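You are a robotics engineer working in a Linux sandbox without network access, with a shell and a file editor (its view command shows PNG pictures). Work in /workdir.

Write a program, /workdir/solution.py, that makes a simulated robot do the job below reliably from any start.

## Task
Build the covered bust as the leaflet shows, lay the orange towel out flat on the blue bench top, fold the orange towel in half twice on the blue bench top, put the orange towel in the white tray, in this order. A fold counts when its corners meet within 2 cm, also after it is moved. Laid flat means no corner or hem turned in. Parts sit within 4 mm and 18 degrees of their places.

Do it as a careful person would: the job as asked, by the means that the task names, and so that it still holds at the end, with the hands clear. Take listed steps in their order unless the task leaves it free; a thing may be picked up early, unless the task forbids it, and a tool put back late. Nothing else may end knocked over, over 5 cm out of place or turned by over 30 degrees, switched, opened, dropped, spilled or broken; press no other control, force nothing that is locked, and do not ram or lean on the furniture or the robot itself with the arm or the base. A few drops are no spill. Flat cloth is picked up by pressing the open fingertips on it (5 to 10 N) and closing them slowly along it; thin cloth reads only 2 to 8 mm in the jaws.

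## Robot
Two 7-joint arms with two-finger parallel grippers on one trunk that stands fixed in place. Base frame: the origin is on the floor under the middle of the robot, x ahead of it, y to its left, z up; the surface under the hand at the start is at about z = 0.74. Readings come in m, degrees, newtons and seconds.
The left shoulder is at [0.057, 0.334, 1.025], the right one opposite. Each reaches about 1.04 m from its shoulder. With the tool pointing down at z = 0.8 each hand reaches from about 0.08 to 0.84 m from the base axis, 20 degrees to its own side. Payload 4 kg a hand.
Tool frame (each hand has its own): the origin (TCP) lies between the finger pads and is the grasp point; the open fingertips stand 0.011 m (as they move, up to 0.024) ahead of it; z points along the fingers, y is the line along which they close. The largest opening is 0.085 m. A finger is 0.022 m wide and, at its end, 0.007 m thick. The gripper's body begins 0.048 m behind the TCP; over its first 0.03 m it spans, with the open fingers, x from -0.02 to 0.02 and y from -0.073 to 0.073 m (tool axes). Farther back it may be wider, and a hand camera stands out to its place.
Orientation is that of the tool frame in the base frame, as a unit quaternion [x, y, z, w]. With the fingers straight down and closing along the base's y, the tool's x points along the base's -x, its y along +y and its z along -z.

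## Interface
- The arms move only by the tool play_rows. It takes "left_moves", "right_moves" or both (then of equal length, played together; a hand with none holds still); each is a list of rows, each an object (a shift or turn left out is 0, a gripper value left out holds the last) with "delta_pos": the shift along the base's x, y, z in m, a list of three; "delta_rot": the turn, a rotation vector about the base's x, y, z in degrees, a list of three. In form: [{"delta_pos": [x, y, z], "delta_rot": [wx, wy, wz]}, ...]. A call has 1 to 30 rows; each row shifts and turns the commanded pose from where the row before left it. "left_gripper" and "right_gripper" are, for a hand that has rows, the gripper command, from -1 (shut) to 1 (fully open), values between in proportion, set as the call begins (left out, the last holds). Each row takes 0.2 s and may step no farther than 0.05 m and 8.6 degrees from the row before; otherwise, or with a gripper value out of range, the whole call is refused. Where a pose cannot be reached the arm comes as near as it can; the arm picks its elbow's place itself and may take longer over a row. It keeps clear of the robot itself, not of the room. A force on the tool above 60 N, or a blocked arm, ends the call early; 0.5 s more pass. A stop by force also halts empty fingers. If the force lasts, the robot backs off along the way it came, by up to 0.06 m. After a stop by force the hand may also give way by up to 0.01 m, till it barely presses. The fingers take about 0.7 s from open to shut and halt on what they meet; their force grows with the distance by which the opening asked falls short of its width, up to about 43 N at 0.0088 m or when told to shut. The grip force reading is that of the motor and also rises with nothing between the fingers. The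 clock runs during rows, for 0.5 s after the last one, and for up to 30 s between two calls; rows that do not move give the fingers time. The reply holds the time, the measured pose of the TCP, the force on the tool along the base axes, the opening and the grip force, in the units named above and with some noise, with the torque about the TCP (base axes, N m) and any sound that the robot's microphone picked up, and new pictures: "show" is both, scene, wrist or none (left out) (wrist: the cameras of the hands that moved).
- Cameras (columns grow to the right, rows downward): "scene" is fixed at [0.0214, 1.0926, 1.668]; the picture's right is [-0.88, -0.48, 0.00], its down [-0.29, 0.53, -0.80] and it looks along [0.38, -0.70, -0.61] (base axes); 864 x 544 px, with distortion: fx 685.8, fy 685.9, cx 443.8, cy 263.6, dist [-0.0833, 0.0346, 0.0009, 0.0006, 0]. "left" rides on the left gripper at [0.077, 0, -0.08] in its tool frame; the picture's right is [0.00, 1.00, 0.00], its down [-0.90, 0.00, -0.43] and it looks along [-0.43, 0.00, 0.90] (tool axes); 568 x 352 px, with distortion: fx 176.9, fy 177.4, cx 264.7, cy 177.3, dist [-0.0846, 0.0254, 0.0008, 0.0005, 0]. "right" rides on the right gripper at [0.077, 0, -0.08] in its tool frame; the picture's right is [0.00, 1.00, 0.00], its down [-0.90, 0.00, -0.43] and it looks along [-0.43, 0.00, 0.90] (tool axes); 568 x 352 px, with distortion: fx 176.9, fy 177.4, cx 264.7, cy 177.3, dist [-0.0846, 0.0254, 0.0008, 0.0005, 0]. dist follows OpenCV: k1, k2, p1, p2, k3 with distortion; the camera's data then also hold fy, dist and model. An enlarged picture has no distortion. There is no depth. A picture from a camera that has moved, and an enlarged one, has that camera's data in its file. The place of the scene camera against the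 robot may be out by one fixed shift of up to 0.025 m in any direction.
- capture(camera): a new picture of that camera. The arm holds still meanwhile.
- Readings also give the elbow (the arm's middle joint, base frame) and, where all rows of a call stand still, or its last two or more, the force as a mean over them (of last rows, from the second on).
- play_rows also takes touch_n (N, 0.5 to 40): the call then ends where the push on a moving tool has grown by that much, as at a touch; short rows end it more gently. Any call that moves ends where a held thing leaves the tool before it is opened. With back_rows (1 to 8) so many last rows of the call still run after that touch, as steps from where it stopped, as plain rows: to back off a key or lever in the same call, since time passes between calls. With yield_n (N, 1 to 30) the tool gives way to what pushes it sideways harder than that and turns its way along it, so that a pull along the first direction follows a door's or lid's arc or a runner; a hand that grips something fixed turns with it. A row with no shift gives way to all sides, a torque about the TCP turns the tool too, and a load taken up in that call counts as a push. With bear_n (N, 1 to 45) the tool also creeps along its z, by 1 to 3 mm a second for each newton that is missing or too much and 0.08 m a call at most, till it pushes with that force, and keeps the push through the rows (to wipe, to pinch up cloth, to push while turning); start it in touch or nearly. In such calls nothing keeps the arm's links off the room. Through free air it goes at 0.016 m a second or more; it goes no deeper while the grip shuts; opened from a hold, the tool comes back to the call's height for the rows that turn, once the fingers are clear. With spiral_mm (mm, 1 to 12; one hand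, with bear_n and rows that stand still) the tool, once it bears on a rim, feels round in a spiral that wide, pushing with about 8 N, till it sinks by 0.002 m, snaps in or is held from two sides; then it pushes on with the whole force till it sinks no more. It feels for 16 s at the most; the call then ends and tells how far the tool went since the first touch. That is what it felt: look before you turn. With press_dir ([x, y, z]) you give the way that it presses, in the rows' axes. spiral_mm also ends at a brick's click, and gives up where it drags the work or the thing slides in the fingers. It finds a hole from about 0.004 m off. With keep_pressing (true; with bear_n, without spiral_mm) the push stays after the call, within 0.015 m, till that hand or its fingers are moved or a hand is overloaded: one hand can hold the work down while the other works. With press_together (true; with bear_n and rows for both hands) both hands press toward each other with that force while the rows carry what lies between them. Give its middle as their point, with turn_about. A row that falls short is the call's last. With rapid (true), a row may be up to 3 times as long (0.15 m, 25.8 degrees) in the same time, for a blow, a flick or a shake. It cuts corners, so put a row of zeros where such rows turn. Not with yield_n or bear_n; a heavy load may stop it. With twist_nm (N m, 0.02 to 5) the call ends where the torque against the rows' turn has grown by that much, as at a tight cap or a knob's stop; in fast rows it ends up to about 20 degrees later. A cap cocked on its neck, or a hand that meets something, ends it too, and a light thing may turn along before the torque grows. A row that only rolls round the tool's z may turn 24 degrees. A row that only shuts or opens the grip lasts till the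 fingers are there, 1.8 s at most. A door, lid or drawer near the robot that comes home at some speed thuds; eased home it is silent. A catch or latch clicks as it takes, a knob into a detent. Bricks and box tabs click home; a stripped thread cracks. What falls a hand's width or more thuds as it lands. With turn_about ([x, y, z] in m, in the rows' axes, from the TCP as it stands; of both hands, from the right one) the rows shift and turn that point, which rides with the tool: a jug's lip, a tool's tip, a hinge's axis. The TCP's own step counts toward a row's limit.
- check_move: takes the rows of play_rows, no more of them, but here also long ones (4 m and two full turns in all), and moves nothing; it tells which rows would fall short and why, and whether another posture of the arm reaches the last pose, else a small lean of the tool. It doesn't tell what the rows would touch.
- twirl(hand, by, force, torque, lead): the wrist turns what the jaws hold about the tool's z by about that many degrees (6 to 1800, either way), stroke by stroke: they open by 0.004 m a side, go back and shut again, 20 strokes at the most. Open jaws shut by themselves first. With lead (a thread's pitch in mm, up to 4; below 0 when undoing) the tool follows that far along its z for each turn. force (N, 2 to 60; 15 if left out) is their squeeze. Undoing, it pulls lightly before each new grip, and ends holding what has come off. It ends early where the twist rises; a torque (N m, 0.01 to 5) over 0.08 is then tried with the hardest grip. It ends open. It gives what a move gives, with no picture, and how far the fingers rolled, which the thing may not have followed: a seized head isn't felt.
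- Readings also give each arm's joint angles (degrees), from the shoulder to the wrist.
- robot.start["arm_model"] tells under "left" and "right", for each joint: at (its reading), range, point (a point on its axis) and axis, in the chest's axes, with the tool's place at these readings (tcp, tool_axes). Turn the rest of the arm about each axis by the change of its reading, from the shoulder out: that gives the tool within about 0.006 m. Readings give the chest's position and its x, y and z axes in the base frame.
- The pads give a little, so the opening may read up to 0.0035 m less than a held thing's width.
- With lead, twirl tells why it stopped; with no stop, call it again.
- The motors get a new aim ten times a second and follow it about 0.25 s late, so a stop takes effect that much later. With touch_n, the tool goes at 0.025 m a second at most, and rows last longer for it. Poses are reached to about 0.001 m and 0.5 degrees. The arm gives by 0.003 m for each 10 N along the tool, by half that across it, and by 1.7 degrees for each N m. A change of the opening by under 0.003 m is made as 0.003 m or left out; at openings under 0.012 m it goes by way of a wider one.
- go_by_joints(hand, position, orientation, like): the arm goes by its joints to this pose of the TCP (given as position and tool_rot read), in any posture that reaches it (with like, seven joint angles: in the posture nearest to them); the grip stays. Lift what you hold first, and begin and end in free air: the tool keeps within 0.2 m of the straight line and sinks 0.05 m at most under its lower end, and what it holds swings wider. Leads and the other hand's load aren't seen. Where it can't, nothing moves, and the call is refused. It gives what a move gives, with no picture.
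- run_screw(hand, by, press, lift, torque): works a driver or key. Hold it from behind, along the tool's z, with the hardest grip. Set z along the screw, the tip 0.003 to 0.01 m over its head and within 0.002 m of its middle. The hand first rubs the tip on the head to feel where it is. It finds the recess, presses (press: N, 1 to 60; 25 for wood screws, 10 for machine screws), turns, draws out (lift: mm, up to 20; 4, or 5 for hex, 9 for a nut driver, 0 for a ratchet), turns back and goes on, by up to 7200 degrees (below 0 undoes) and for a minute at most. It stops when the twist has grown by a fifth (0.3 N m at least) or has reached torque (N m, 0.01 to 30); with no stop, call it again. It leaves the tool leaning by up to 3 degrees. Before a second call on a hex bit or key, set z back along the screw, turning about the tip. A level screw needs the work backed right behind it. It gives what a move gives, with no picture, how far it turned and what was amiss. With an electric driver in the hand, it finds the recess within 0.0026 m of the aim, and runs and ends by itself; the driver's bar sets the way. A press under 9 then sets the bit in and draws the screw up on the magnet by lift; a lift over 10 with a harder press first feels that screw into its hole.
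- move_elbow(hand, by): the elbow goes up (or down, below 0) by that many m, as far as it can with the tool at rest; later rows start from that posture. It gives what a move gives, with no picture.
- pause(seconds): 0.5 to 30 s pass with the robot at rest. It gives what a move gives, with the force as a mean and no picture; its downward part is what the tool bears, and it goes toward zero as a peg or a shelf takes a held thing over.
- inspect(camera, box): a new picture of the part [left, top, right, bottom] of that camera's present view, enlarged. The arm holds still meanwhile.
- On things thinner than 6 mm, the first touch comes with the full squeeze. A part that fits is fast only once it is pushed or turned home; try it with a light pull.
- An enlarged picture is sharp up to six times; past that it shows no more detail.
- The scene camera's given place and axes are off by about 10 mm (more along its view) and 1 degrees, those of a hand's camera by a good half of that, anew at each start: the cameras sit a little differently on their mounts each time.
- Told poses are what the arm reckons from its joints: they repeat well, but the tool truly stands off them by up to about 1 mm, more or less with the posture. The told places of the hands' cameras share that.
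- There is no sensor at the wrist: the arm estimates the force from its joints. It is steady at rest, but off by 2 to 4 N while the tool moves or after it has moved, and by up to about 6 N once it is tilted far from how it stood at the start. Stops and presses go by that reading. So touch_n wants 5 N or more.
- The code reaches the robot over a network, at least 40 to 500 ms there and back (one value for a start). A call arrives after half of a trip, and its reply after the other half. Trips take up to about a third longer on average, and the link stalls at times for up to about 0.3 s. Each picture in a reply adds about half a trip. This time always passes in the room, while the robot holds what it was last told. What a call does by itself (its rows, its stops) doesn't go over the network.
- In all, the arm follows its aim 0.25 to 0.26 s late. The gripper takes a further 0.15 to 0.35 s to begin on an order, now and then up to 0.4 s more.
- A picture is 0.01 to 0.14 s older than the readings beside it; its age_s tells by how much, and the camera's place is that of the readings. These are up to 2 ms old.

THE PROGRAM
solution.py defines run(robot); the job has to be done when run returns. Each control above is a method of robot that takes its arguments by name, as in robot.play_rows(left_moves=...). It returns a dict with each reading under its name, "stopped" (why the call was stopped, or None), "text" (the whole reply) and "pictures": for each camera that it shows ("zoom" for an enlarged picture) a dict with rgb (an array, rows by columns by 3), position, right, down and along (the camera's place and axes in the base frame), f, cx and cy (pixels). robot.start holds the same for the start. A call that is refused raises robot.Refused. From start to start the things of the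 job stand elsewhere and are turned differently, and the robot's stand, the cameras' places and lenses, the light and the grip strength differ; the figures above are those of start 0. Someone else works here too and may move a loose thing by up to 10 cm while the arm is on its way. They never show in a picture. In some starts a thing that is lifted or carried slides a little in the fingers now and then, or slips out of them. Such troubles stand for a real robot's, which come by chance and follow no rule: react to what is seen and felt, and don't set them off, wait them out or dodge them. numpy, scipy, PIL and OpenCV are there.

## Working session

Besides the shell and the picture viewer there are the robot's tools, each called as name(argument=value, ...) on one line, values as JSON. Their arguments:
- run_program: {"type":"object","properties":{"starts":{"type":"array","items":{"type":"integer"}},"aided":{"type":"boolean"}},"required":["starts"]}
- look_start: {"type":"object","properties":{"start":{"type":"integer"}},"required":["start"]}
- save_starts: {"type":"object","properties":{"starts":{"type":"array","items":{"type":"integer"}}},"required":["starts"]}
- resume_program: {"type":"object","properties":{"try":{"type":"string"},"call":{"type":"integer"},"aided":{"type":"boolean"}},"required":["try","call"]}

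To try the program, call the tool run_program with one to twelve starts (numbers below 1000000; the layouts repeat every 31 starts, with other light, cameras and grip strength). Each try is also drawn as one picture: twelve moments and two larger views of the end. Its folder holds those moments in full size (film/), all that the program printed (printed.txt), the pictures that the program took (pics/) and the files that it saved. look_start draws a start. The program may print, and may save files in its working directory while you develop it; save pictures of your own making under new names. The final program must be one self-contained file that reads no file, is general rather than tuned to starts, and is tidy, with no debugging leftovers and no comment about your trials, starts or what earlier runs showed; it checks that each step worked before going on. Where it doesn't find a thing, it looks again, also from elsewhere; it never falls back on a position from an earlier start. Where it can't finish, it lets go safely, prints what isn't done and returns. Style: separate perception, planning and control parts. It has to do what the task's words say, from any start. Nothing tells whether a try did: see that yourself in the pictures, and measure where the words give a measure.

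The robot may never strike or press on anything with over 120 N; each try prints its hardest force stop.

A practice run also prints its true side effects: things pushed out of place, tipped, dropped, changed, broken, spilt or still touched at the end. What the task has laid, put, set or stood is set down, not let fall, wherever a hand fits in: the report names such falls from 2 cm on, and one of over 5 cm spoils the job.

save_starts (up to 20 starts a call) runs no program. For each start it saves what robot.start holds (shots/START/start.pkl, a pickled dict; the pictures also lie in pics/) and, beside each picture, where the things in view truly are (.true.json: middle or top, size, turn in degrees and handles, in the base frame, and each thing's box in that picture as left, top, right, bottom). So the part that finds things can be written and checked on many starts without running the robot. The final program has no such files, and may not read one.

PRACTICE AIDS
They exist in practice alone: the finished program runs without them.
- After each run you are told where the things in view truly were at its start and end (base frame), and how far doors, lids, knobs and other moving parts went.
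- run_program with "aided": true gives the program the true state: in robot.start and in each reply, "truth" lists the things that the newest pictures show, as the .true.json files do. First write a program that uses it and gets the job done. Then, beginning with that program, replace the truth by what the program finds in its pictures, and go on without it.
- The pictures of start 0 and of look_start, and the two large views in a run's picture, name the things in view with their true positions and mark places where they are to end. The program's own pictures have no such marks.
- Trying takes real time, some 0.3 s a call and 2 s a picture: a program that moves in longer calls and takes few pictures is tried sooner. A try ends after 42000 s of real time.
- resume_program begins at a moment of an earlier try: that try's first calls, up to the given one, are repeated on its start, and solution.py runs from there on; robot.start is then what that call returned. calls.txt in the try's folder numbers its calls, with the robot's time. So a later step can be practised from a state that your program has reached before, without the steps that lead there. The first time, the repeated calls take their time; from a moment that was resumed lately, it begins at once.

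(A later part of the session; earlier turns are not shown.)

```bash
cd /workdir && cat src/45_cloth_plan.py
```

```text
# ======================================================================================
# Planning: pinches of the towel and the paths that lay it
# ======================================================================================

PINCH_OPENING = 0.038
PINCH_DEPTH = 0.035
PINCH_INSET = 0.013
HEM_MARGIN = 0.045
STROKE = 0.045
SHUT_FINGERTIP = 0.0238
# spot: where the fingers meet; inward: from the edge into the cloth, where only the outer finger is to move, else zero
Pinch = namedtuple("Pinch", "spot inward opening press", defaults=(np.zeros(2), PINCH_OPENING, 7))
# front: the x of the bench's front edge; middle: the y about which the towel is laid; columns: what stands round it
Site = namedtuple("Site", "front middle columns")


def find_site(plan, columns):
    """The strip of the bench, from its front edge on, that has room for the open towel and suits both arms best."""
    spots = plan.grid.spots(plan.top)
    front = spots[np.abs(spots[:, 1]) < 0.1, 0].min()
    beside = columns[columns[:, 0] - columns[:, 2] < front + TOWEL_WIDTH + 0.02]
    middles = np.arange(-0.3, 0.2, 0.005)
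    gaps = np.abs(middles[:, None] - beside[:, 1]) - beside[:, 2] - TOWEL_LENGTH / 2 - 0.2 * (beside[:, 3] - BENCH_Z)
    middle = middles[np.argmax(np.minimum(gaps.min(axis=1, initial=1.0), 0.04) - 0.1 * np.abs(middles))]
    return Site(front, middle, columns)


def fingertips_at(spot, attitude, height=0.0):
    """The waypoint that puts the lowest edge of the fingertips at that spot and height."""
    along = tool_rotation(attitude).apply(UP)
    return at_height(spot, height + 0.011 * np.linalg.norm(along[:2])) - along * SHUT_FINGERTIP, attitude


def raised(waypoint, by):
    return waypoint[0] + by * UP, waypoint[1]


def shifted(waypoint, by):
    return waypoint[0] + np.r_[by, 0], waypoint[1]


def hand_over(hand, spot, height, yaw, site, lean=(0.0, 0.0)):
    """The waypoint with the fingertips there, leaned further if a tall neighbour or the arm's length asks for it."""
    azimuth = heading(spot - SHOULDER[hand][:2])
    yaw = azimuth + SIDE[hand] * np.clip(SIDE[hand] * (yaw - azimuth), 20, 305)
    tall = site.columns[site.columns[:, 3] > BENCH_Z + 0.1]
    toward = min(tall[:, :2] - spot, key=np.linalg.norm, default=np.zeros(2))
    for extra in range(0, 30, 5):
        waypoint = fingertips_at(spot, np.r_[yaw, lean + extra * unit(toward)], height)
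        if clearance(waypoint, hand_balls(PINCH_OPENING), tall) > 0.018:
            break
    return fingertips_at(spot, leaned_to_reach(hand, *waypoint)[1], height)


def workable(paths, site, opening=PINCH_OPENING, gap=0.004):
    """Whether all waypoints of the paths {hand: waypoints} are within reach and clear of the things round the site."""
    return all(reachable(hand, *waypoint) and clearance(waypoint, hand_balls(opening), site.columns) > gap
               for hand, path in paths.items() for waypoint in path)


def open_fingers(pinch, waypoint):
    """Where the hand comes down for the pinch that ends at the waypoint."""
    return shifted(waypoint, -pinch.inward * pinch.opening / 2)


def approaches(holds):
    """Paths from high above down to where the open fingers are about to touch; holds are {hand: (pinch, waypoint)}."""
    return {hand: [leaned_to_reach(hand, *raised(open_fingers(*hold), by)) for by in (0.24, 0.11, 0.04, 0.007)]
            for hand, hold in holds.items()}


def pinch_waypoints(hand, pinch, site):
    """The ways (cost, waypoint) in which the hand can make the pinch with both fingertips level."""
    for turn, pitch in product((90, -90), range(-40, 41, 8)):
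        yaw = heading(pinch.inward) + turn
        waypoint = fingertips_at(pinch.spot, unwound(hand, at_height(pinch.spot, 0), np.r_[yaw, pitch * direction(yaw)]))
        start = open_fingers(pinch, waypoint)
        if workable({hand: [start, raised(start, 0.05), raised(waypoint, 0.002)]}, site):
            yield abs(pitch) / 8, waypoint


def corner_pinch(corner, hem=None):
    """A pinch across the corner's tip, or else square to that one of its hems."""
    if hem is None:
        inward = unit(corner.hems.sum(axis=0))
        return Pinch(corner.tip + (PINCH_DEPTH + 0.008) * inward, inward)
    along, other = corner.hems[hem], corner.hems[1 - hem]
    inward = unit(other - (other @ along) * along)
    return Pinch(corner.tip + PINCH_INSET * along + PINCH_DEPTH * other, inward)


def on_the_bench(pinch, site):
    return min(pinch.spot[0], pinch.spot[0] - pinch.opening * pinch.inward[0]) > site.front + 0.002


def hem_pinches(cloth):
    """Pairs of pinches (worth, pinches, short) on what may be one hem: at both its corners, or at one and farther along."""
    for one, two in combinations(cloth.corners, 2):
        length, line = np.linalg.norm(two.tip - one.tip), unit(two.tip - one.tip)
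        hems = np.argmax(one.hems @ line), np.argmin(two.hems @ line)
        askew = np.degrees(np.arccos(np.clip([one.hems[hems[0]] @ line, -two.hems[hems[1]] @ line], -1, 1)))
        short = hems[0] == one.striped, hems[1] == two.striped
        full = TOWEL_WIDTH if short[0] else TOWEL_LENGTH
        worth = (np.sqrt(one.score * two.score) * np.exp(-(askew @ askew) / 50 ** 2)
                 * np.interp(length / full, [0.5, 0.7, 0.9, 1.04, 1.1], [0, 0.6, 1, 1, 0])
                 * (0.1 if short[0] != short[1] else 0.7 if short[0] else 1) * (1 if hems[0] != hems[1] else 0.5))
        yield worth, [corner_pinch(one, hems[0]), corner_pinch(two, hems[1])], any(short)
    for corner, hem in product(cloth.corners, (0, 1)):
        points = cloth.hem_from(corner, hem)
        length = np.linalg.norm(points[-1] - corner.tip)
        if length > 0.14:
            first = corner_pinch(corner, hem)
            inward = turned(unit(points[-1] - points[-6]), 90)
            inward *= np.sign(inward @ first.inward)
            worth = corner.score * np.interp(length, [0.14, 0.25], [0.28, 0.38])
            yield worth, [first, Pinch(points[-3] + PINCH_DEPTH * inward, inward)], hem == corner.striped


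def long_side_pinches(cloth):
    """Pairs of pinches (worth, pinches, short) at the ends of the near and the far side of a towel that lies open."""
    for side, inward in ((0, cloth.box.axes[0]), (2, -cloth.box.axes[0])):
        gaps, points = cloth.shortfall(side), np.linspace(*cloth.box.corners[side:side + 2], 25)
        ends = np.argmin(gaps[:3] + [0, 0.007, 0.014]), 24 - np.argmin(gaps[:-4:-1] + [0, 0.007, 0.014])
        along = unit(points[-1] - points[0])
        tips = [cloth.outline[np.linalg.norm(cloth.outline - points[end], axis=1).argmin()] for end in ends]
        yield (1 - 8 * (gaps[0] + gaps[-1]),
               [Pinch(tip + way * PINCH_INSET * along + PINCH_DEPTH * inward, inward) for tip, way in zip(tips, (1, -1))], False)


def gap_between(waypoints):
    """The least gap between the two hands."""
    balls = hand_balls(PINCH_OPENING)
    left, right = (position + tool_rotation(attitude).apply(balls[:, :3]) for position, attitude in waypoints)
    return (np.linalg.norm(left[:, None] - right, axis=2) - balls[:, 3] - balls[:, 3:]).min()


def hoisting_paths(holds, site):
    """Paths that take two pinches up and side by side, with the pads facing the robot."""
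    left, right = (holds[hand][0].spot for hand in SIDE)
    span, swing = np.linalg.norm(left - right), wrap(90 - heading(left - right))
    start, end = (left + right) / 2, np.array([site.front + 0.1, site.middle])
    paths = {hand: [] for hand in SIDE}
    for (hand, side), share in product(SIDE.items(), np.linspace(0, 1, 5)):
        pinch, (_, attitude) = holds[hand]
        turn = swing + wrap(-heading(pinch.inward) - swing, 180)
        spot = start + share * (end - start) + side * span / 2 * direction(90 - (1 - share) * swing)
        paths[hand].append(hand_over(hand, spot, 0.08 + 0.24 * share, attitude[0] + share * turn, site, (1 - share) * attitude[1:]))
    return paths


def two_hand_holds(pinches, site):
    """Holds of two pinches and the hoisting paths on from them, the handiest first."""
    options = []
    for order in (pinches, pinches[::-1]):
        crossing = abs(wrap(heading(order[0].spot - order[1].spot) - 90))
        for ways in product(*(pinch_waypoints(hand, pinch, site) for hand, pinch in zip(SIDE, order))):
            gap = gap_between([waypoint for _, waypoint in ways])
            if crossing < 115 and gap > 0.012:
                holds = {hand: (pinch, waypoint) for hand, pinch, (_, waypoint) in zip(SIDE, order, ways)}
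                options.append((sum(cost for cost, _ in ways) + crossing / 30 - 50 * min(gap, 0.06), holds))
    for _, holds in sorted(options, key=lambda option: option[0]):
        paths = hoisting_paths(holds, site)
        if workable(paths, site) and min(map(gap_between, zip(*paths.values()))) > 0.012:
            yield holds, paths


def paths_across_front(site, span, yaws, course):
    """Paths of the two hands side by side through a course of (distance from the front edge, height)."""
    return {hand: [hand_over(hand, np.array([site.front + ahead, site.middle + side * span / 2]), height, yaws[hand], site)
                   for ahead, height in course] for hand, side in SIDE.items()}


def forward_paths(site, span, yaws):
    """Paths that lay a hanging sheet by drawing it up over the bench's front edge."""
    beyond = site.columns[np.abs(site.columns[:, 1] - site.middle) < span / 2 + 0.02]
    end = min(HEM_MARGIN + TOWEL_WIDTH - PINCH_DEPTH, beyond[:, 0].min(initial=2.0) - site.front - 0.04)
    course = [(-0.05, 0.28), (-0.05, 0.09), (0.03, 0.04), (0.14, 0.03), (end - 0.03, 0.02), (end, 0.005)]
    return paths_across_front(site, span, yaws, course)


def sideways_paths(site, span, yaws, inward):
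    """Paths (and their way along y) that swing a hanging sheet round and lay it across the bench, the best first."""
    x = site.front + HEM_MARGIN + PINCH_INSET + max(span, 0.2) / 2
    course = [(0.5, -0.08, 0.37), (0.9, -0.17, 0.37), (1, -0.18, 0.33), (1, -0.11, 0.27), (1, 0, 0.16), (1, 0.12, 0.03), (1, 0.165, 0.005)]
    options = sorted(product((90, -90, 65, -65), (1, -1), (15, 30, 40)),
                     key=lambda option: option[2] - abs(option[0]) + option[1] * (20 * turned(inward, option[0])[1] - 3))
    for swing, way, lean in options:
        paths = {hand: [hand_over(hand, [x, site.middle + way * ahead] + side * span / 2 * direction(90 + share * swing),
                                  height, yaws[hand] + share * swing, site, (0, -side * share * lean))
                        for share, ahead, height in course] for hand, side in SIDE.items()}
        if workable(paths, site):
            yield paths, way


def trailing_path(hand, start, middle, site):
    """The path that hangs the towel from one pinch and then lays it across the bench toward the hand's own side."""
    yaw, x = SIDE[hand] * 180, site.front + 0.135
    end = site.middle + (0.27 if hand == "left" else -0.16)
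    above = [(middle + start[0][:2]) / 2, (middle + [x, site.middle]) / 2]
    return [raised(start, 0.06), hand_over(hand, above[0], 0.22, (2 * start[1][0] + yaw) / 3, site),
            hand_over(hand, above[1], 0.4, (start[1][0] + 2 * yaw) / 3, site),
            *(hand_over(hand, np.array([x, end - SIDE[hand] * back]), height, yaw, site)
              for back, height in ((0.43, 0.45), (0.42, 0.4), (0.35, 0.32), (0.2, 0.16), (0.07, 0.03), (0, 0.005)))]


def one_hand_holds(cloth, site):
    """Holds by which to hang the towel from one hand, those at its own corners first."""
    pinches = [(corner.score, corner_pinch(corner)) for corner in cloth.corners]
    for point in cloth.outline[::40]:
        inward = unit(cloth.middle - point)
        pinches.append((np.linalg.norm(cloth.middle - point) - 0.3, Pinch(point + PINCH_DEPTH * inward, inward)))
    options = []
    for (score, pinch), hand in product(pinches, SIDE):
        for cost, waypoint in pinch_waypoints(hand, pinch, site) if on_the_bench(pinch, site) else ():
            trails = SIDE[hand] * turned(pinch.inward, SIDE[hand] * 180 - waypoint[1][0])[1] < 0
            options.append((cost - 10 * score - 2 * trails, {hand: (pinch, waypoint)}))
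    return [holds for _, holds in sorted(options, key=lambda option: option[0])]


def corner_stroke(cloth, site, corner):
    """The hold (hand, waypoint) of one hand on the open towel, and the other's path that strokes that corner outward."""
    stroker, holder = ("left", "right") if corner in (0, 3) else ("right", "left")
    tip = cloth.box.corners[corner]
    way = unit(tip - cloth.middle)
    yaw = SIDE[stroker] * 90 + wrap(heading(way), 180)
    start = min(-0.06, -0.035 - 2 * cloth.corner_gaps[corner])
    for end in np.arange(0.008, -0.025, -0.004):
        course = [(start - 0.02, 0.03), (start - 0.015, 0.012), (start, 0.0045), (end, 0.0045), (end, 0.05)]
        path = [hand_over(stroker, tip + ahead * way, height, yaw, site) for ahead, height in course]
        if workable({stroker: path}, site, 0.0):
            return holder, hand_over(holder, cloth.middle - 0.09 * way, 0, SIDE[holder] * 90, site), stroker, path
    return None


def smoothing_drag(cloth, site, suspect, tried):
    """A drag of the open towel away from its worst side, which unrolls what is turned under there; or None.

    Returns that side and, for each hand, the waypoint at which it presses and its shift. The suspect side goes first.
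    """
    corners, axes, sides = cloth.box
    lacking = np.maximum([TOWEL_WIDTH, TOWEL_LENGTH] - sides, 0)
    missing = {side: cloth.shortfall(side).max() + lacking[side % 2] for side in {0, 1, 2, 3} - tried}
    for side in sorted(missing, key=lambda side: 0.003 * (side % 2) - 0.008 * (side == suspect) - missing[side]):
        way, leading = axes[side % 2] * (1 if side < 2 else -1), corners[[side - 2, side - 1]]
        aims = dict(zip(SIDE, leading[np.argsort(-leading[:, 1])]))
        if side % 2:
            aims = {"left" if way[1] > 0 else "right": leading.mean(axis=0)}
        for length in np.arange(np.clip(2 * missing[side], 0.035, 0.07), 0.02, -0.01) if missing[side] > 0.008 else ():
            drags = {}
            for hand, aim in aims.items():
                aim = aim + [max(site.front + 0.012 - aim[0] - length * way[0], 0), 0]
                waypoint = hand_over(hand, cloth.nearest_inside(aim, 0.014), 0, SIDE[hand] * 90, site)
                drags[hand] = waypoint, length * way + 0.004 * SIDE[hand] * axes[1]
            if workable({hand: [start, shifted(start, by)] for hand, (start, by) in drags.items()}, site, 0.012, 0.008):
                return side, drags
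    return None


# ======================================================================================
# Planning: the folds and the way into the tray
# ======================================================================================
# A fold pinches up the line of the crease, lets both halves hang in front of the bench and draws them back onto it.

FOLD_OPENINGS = 0.04, 0.06
STOW_OPENING = 0.07
TWO_LAYERS = 0.0034  # a pinch that reads less has only the top layer
LAYER_LEAD = 0.002  # by how much each layer of the upper half is pinched nearer to its end, as it lies inside the bend
Fold = namedtuple("Fold", "holds hoist lay")


def first_fold(cloth, site):
    """The fold along the towel's length."""
    corners, _ = cloth.quadrilateral
    ends = {"left": corners[[0, 3]].mean(axis=0), "right": corners[[1, 2]].mean(axis=0)}
    along, inset = unit(ends["left"] - ends["right"]), 0.017
    span, yaws = np.linalg.norm(ends["left"] - ends["right"]) - 2 * inset, {hand: 90 * side for hand, side in SIDE.items()}
    holds = {}
    for hand, side in SIDE.items():
        spot = ends[hand] - side * inset * along + LAYER_LEAD * turned(along, 90)
        holds[hand] = Pinch(spot, opening=FOLD_OPENINGS[0]), hand_over(hand, spot, 0, heading(along) - 90 + yaws[hand], site)
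    hoist = paths_across_front(site, span, yaws, [(-0.045, 0.16), (-0.045, 0.05)])
    return Fold(holds, {hand: [raised(holds[hand][1], 0.16), *hoist[hand]] for hand in SIDE},
                paths_across_front(site, span, yaws, [(0.02, 0.025), (0.14, 0.02), (0.17, 0.008)]))


def second_fold(cloth, site):
    """The fold across the halved towel. The left hand takes the near end of the crease and swings it to the left."""
    corners, _ = cloth.quadrilateral
    along = unit(corners[0] + corners[3] - corners[1] - corners[2])
    middle, across = corners.mean(axis=0) - 2 * LAYER_LEAD * along, turned(along, -90)
    swing = -90 - heading(across)
    offsets = {"left": -0.0425, "right": 0.0565}  # well inside the open side, so that both layers are caught
    pitches, leans = {"left": 33, "right": -3}, {"left": 27, "right": -8}

    def waypoint(hand, centre, height, share):
        way = turned(across, share * swing)
        yaw = unwound(hand, at_height(middle, 0), np.r_[heading(across) + 180, 0, 0])[0] + share * swing
        lean = ((1 - share) * pitches[hand] + share * leans[hand]) * way
        return fingertips_at(centre + offsets[hand] * way, np.r_[yaw, lean], height)

    def paths(course):
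        return {hand: [waypoint(hand, np.array([site.front + ahead, site.middle]), height, 1) for ahead, height in course]
                for hand in SIDE}

    holds = {hand: (Pinch(middle + offsets[hand] * across, opening=FOLD_OPENINGS[1], press=8), waypoint(hand, middle, 0, 0)) for hand in SIDE}
    hoist = paths([(-0.045, 0.22), (-0.045, 0.06)])
    return Fold(holds, {hand: [waypoint(hand, middle, 0.22, share) for share in (0, 0.5, 1)] + hoist[hand] for hand in SIDE},
                paths([(0.02, 0.03), (0.19, 0.025), (0.22, 0.012)]))


def stowing(cloth, crease_side, tray, site):
    """The right hand's pinch of the folded towel, and the low path that draws it over the tray's rim.

    The fingers close along the crease, where the outer layer binds the others, so that none is drawn out.
    """
    corners, _ = cloth.quadrilateral
    edge = max((corners + np.roll(corners, 1, axis=0)) / 2 - corners.mean(axis=0), key=lambda edge: edge @ crease_side)
    ahead = unit(edge)
    crease, end = corners.mean(axis=0) + edge - 0.016 * ahead, placed([0, -0.068, 0], tray)[:2]
    length, way = np.linalg.norm(end - crease), unit(end - crease)
    path = []
    for gone_by in np.linspace(0, length, 15):
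        spot = crease + gone_by * way
        lag = 2 * np.arctan(np.tan(np.radians(wrap(heading(ahead) - heading(way))) / 2) * np.exp(-gone_by / 0.09))
        height = np.interp(turned(spot - tray[:2], -tray[2])[1], [-0.068, -0.02, 0.04, 0.15, 0.22], [0.02, 0.043, 0.048, 0.048, 0.022])
        path.append(hand_over("right", spot, height if gone_by else 0, heading(way) + np.degrees(lag), site))
    return {"right": (Pinch(crease, opening=STOW_OPENING, press=9), path[0])}, {"right": [*path[1:], raised(path[-1], -0.011)]}
```

```bash
cd /workdir && cat src/50_control.py src/55_work.py src/80_run.py
```

```text
# ======================================================================================
# Control
# ======================================================================================

FULL_OPENING = 0.085
HOME = {hand: (np.array([0.38, side * 0.33, 1.09]), np.array([side * 90.0, 0, 0])) for hand, side in SIDE.items()}
DOWN = [0, 0, -1]
EASY_POSTURE = [0, 10, 0, 95, 0, 75, 75]


def gripper_command(opening):
    return float(np.clip(2 * opening / FULL_OPENING - 1, -1, 1))


class Arms:
    """Moves the two hands along waypoints (position, attitude) and keeps their latest readings."""

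    def __init__(self, robot):
        self.robot = robot
        self.reading = robot.start
        self.lens = {hand: robot.start["pictures"][hand] for hand in SIDE}
        self.mount = {hand: np.zeros(6) for hand in SIDE}
        self.bench_tone = {hand: np.zeros(3) for hand in SIDE}
        self.yaw = {hand: heading(self.position(hand) - SHOULDER[hand])
                    + side * (165 - self.reading[hand + "_joint angles"][6]) for hand, side in SIDE.items()}

    def position(self, hand):
        return np.array(self.reading[hand + "_position"])

    def rotation(self, hand):
        return Rotation.from_quat(self.reading[hand + "_tool_rot"])

    def attitude(self, hand):
        return tool_attitude(self.rotation(hand), self.yaw[hand])

    def waypoint(self, hand):
        return self.position(hand), self.attitude(hand)

    def width(self, hand):
        return self.reading[hand + "_width"]

    def force(self, hand):
        return np.array(self.reading[hand + "_force"])

    def _rows(self, paths, step, turn):
        """Rows that take the hands through their waypoints together, and where they end."""
        now = {hand: self.waypoint(hand) for hand in paths}
        rows = {hand: [] for hand in paths}
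        for waypoints in zip(*paths.values()):
            goal = {hand: (now[hand][0] if position is None else np.array(position, float),
                           now[hand][1] if attitude is None else np.r_[attitude, 0.0, 0.0][:3])
                    for hand, (position, attitude) in zip(paths, waypoints)}
            count = max(1, *(int(np.ceil(max(np.linalg.norm(goal[hand][0] - now[hand][0]) / step,
                                             np.linalg.norm(goal[hand][1] - now[hand][1]) / turn)))
                             for hand in paths))
            for hand in paths:
                attitudes = np.linspace(now[hand][1], goal[hand][1], count + 1)
                for before, after in zip(attitudes, attitudes[1:]):
                    change = tool_rotation(after) * tool_rotation(before).inv()
                    rows[hand].append({"delta_pos": ((goal[hand][0] - now[hand][0]) / count).tolist(),
                                       "delta_rot": change.as_rotvec(degrees=True).tolist()})
            now = goal
        return rows, now

    def follow(self, paths, step=0.045, turn=8.0, opening=None, rest=0, **options):
        """Play paths {hand: waypoints}; None in a waypoint keeps that part. True if all got to their ends."""
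        rows, ends = self._rows(paths, step, turn)
        for hand in paths:
            rows[hand] += [{"delta_pos": [0, 0, 0]}] * rest
            if opening is not None:
                options[hand + "_gripper"] = gripper_command(opening)
        chunk = 20 if any(abs(ends[hand][1][0] - self.yaw[hand]) > 150 for hand in paths) else 30
        for first in range(0, len(rows[hand]), chunk):
            moves = {hand + "_moves": rows[hand][first:first + chunk] for hand in paths}
            self.reading = self.robot.play_rows(**moves, **options)
            for hand in paths:
                self.yaw[hand] = self.attitude(hand)[0]
            if self.reading["stopped"]:
                return False
        return all(np.linalg.norm(self.position(hand) - position) < 0.012
                   and np.linalg.norm(self.attitude(hand) - attitude) < 5 for hand, (position, attitude) in ends.items())

    def go(self, hand, position=None, attitude=None, **options):
        return self.follow({hand: [(position, attitude)]}, **options)

    def shift(self, hand, by, **options):
        return self.go(hand, self.position(hand) + by, **options)

    def grip(self, hands, opening, rest=1, **options):
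        """Set the opening with the hands at rest."""
        for hand in hands:
            options[hand + "_moves"] = [{"delta_pos": [0, 0, 0]}] * rest
            options[hand + "_gripper"] = gripper_command(opening)
        self.reading = self.robot.play_rows(**options)

    def pinch(self, pinches):
        """Press the open fingertips down and gather the cloth for the pinches {hand: pinch}, which are of one kind."""
        (_, _, opening, press), steps = next(iter(pinches.values())), 4
        self.grip(pinches, opening, rest=5, bear_n=press, press_dir=DOWN)
        for step in range(1, steps + 1):
            orders = {hand + "_gripper": gripper_command(opening * (1 - step / steps)) for hand in pinches}
            for hand, pinch in pinches.items():
                orders[hand + "_moves"] = [{"delta_pos": [*(pinch.inward * opening / 2 / steps).tolist(), 0]}, {"delta_pos": [0, 0, 0]}]
            self.reading = self.robot.play_rows(**orders, bear_n=press, press_dir=DOWN)

    def close_slowly(self, hand):
        for opening in (0.04, 0.025, 0.012, 0):
            self.grip([hand], opening, rest=2)

    def unpinch(self, hands, opening):
        """Open the fingers with a light press, which spreads again what they had gathered."""
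        for share in np.linspace(0, 1, 4):
            self.grip(hands, share * opening, rest=2 + (share == 0), bear_n=4, press_dir=DOWN)
        self.follow({hand: [raised(self.waypoint(hand), 0.07)] for hand in hands}, step=0.015)

    def drag(self, shifts, opening):
        """Press the fingertips lightly on the cloth and slide it by the shifts {hand: shift}."""
        self.grip(shifts, opening, rest=4, bear_n=5, press_dir=DOWN)
        orders = {hand + "_moves": [{"delta_pos": [*(shift / 10).tolist(), 0]}] * 10 for hand, shift in shifts.items()}
        self.reading = self.robot.play_rows(**orders, bear_n=5, press_dir=DOWN)

    def hold_down(self, hand):
        """Press the shut fingers down until the hand is next moved."""
        self.grip([hand], 0, rest=4, bear_n=8, press_dir=DOWN, keep_pressing=True)

    def tension(self):
        """Twice the pull of what the hands hold between them."""
        return (self.force("right") - self.force("left")) @ unit(self.position("left") - self.position("right"))

    def can_follow(self, paths):
        rows, _ = self._rows(paths, 0.2, 40)
        try:
            text = self.robot.check_move(**{hand + "_moves": rows[hand] for hand in paths})["text"]
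        except self.robot.Refused:
            return False
        return "short" not in text

    def set_down(self):
        """Lower whatever the hands hold until it bears on something, and open them."""
        hands = [hand for hand in SIDE if self.width(hand) > 0.0008 and self.reading[hand + "_finger_force"] > 10]
        if hands:
            self.follow({hand: [(at_height(self.position(hand), 0.03), None)] for hand in hands}, step=0.005, touch_n=7)
            self.grip(hands, FULL_OPENING, rest=4)

    def go_home(self):
        """Raise both hands and draw them in, and undo any awkward posture of the arms."""
        self.follow({hand: [(np.r_[self.position(hand)[:2], max(self.position(hand)[2], 1.0)], None),
                            (HOME[hand][0], [self.yaw[hand]])] for hand in SIDE})
        for hand, (position, attitude) in HOME.items():
            try:
                self.reading = self.robot.go_by_joints(hand=hand, position=position.tolist(), like=EASY_POSTURE,
                                                       orientation=tool_rotation(attitude).as_quat().tolist())
                self.yaw[hand] = attitude[0]
            except self.robot.Refused:
                self.go(hand, position, attitude)

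    def look(self, hand, target, radius):
        """An enlarged view of the hand's camera that takes in that radius round the target."""
        lens, rotation = self.lens[hand], self.rotation(hand)
        local = (rotation.inv().apply(target - self.position(hand)) - CAMERA_PLACE) @ CAMERA_AXES
        flat = local[:2] / local[2]
        flat *= 1 + lens["dist"][0] * (flat @ flat) + lens["dist"][1] * (flat @ flat) ** 2
        size = np.array(lens["rgb"].shape[1::-1])
        half = np.clip(radius * lens["f"] / local[2], size[1] / 12, size[1] / 2)
        middle = np.clip(flat * lens["f"] + [lens["cx"], lens["cy"]], half, size - half)
        return self._enlarge(hand, np.r_[middle - half, middle + half])

    def look_around(self, hand):
        """Four overlapping views that take in what the hand's camera sees clear of the fingers."""
        return [self._enlarge(hand, np.array([left, top, left + 216, top + 134]))
                for top in (0, 100) for left in (70, 244)]

    def _enlarge(self, hand, box):
        reply = self.robot.inspect(camera=hand, box=np.round(box).astype(int).tolist())
        return View(reply["pictures"]["zoom"], self.mount[hand], self.bench_tone[hand])


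# ======================================================================================
# Job: knowing the bench and getting about it
# ======================================================================================

# yaw, lean forward, lean outward, and the spots that the left and the right camera look at
SURVEY = [(30, 0, 0, (0.58, 0.12), (0.58, -0.33)), (95, 12, 0, (0.60, 0.30), (0.60, -0.22)),
          (170, 20, 0, (0.60, 0.45), (0.60, -0.08)), (240, 10, 0, (0.58, 0.30), (0.58, -0.22)),
          (180, 15, 0, (0.58, 0.10), (0.58, -0.38)), (100, 12, 10, (0.62, 0.48), (0.58, -0.12))]


class Workplace:
    """What is known of the things on the bench, and the hands' ways round them."""

    def __init__(self, arms):
        self.arms = arms
        self.plan = None
        self.poses = dict.fromkeys((STAND, *PARTS, COVER))
        self.built = []

    def survey(self, stations=SURVEY):
        """Look the bench over with both hands. The first look also calibrates their cameras."""
        arms, pictures = self.arms, {hand: [] for hand in SIDE}
        arms.go_home()
        for yaw, forward, outward, *spots in stations:
            arms.follow({hand: [viewpoint(at_height(spot, 0), [side * yaw, forward, side * outward], 0.38, 12)]
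                         for (hand, side), spot in zip(SIDE.items(), spots)}, rest=1)
            for hand in SIDE:
                pictures[hand].append([view.picture for view in arms.look_around(hand)])
        arms.follow({hand: [HOME[hand]] for hand in SIDE})
        if self.plan is None:
            for hand in SIDE:
                arms.mount[hand] = fit_mount(pictures[hand])
                arms.bench_tone[hand] = find_bench_tone(sum(pictures[hand], []))
        views = [View(picture, arms.mount[hand], arms.bench_tone[hand])
                 for hand in SIDE for picture in sum(pictures[hand], [])]
        self.plan = BenchPlan(views)
        for thing, old in self.poses.items():
            if thing is STAND and old is not None:
                found = find(views, thing)
                old[:2] = old[:2] if found is None else found[:2]
            elif thing not in self.built:
                self.poses[thing] = find(views, thing)
                debug('surveyed', thing, self.poses[thing])

    def obstacles(self, *but):
        columns = [self.plan.columns()]
        for thing, pose in self.poses.items():
            if thing in self.built and thing not in but:
                columns.append(columns_of(thing, *seat_pose(thing, self.poses[STAND])))
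            elif thing not in but and pose is not None:
                columns.append(columns_of(thing, pose))
        return np.vstack(columns)

    def travel(self, hand, goal, held=None, load=np.zeros((0, 4)), **options):
        """Go to the waypoint over whatever stands in between, feeling the way down where room is scarce.

        The load is balls in the tool frame.
        """
        balls = np.vstack([hand_balls(max(self.arms.width(hand), options.get("opening", 0))), load])
        columns = self.obstacles(held)
        path = route(hand, self.arms.waypoint(hand), goal, balls, columns)
        if len(load) or min(clearance(waypoint, balls, columns) for waypoint in between(*path[-2:])) > 0.02:
            return self.arms.follow({hand: path}, rest=1, **options)
        if not self.arms.follow({hand: path[:-1]}, **options):
            return False
        if not self.arms.go(hand, *goal, rest=1, touch_n=12):
            debug(f'travel short {goal} {self.arms.waypoint(hand)} {self.arms.reading[hand + "_joint angles"]}')
            self.arms.go(hand, *path[-2], step=0.02)
            return False
        return True

    def view_of(self, hand, spot, radius, height=0.3, aside=(0, 0)):
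        """A view of the spot from that height and that far aside, or from as near there as the hand gets."""
        target = at_height(spot, 0.02)
        for extra in (0, 0.05, 0.1):
            goal = best_viewpoint(hand, target, np.r_[aside, height + extra], self.arms.yaw[hand], self.obstacles())
            if goal is not None:
                self.travel(hand, goal, opening=FULL_OPENING)
                break
        return self.arms.look(hand, target, radius)


# ======================================================================================
# Job: the whole of it
# ======================================================================================


def run(robot):
    arms = Arms(robot)
    place = Workplace(arms)
    bust = Bust(place)
    to_do = ["build the covered bust", "lay the towel flat, fold it twice and put it in the tray"]
    try:
        place.survey()
        bust.build()
        to_do.pop(0)
        arms.go_home()
        Towel(place).fold_and_stow()
        to_do.pop(0)
        arms.go_home()
        if not bust.covered():
            to_do.append("keep the bust covered")
            raise Trouble("the cover no longer shows on the stand")
        print("The covered bust is built, and the folded towel lies in the tray.")
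    except (Trouble, robot.Refused) as trouble:
        print(f"Not done: {'; '.join(to_do)} ({trouble}).")
        arms.set_down()
    arms.go_home()
```

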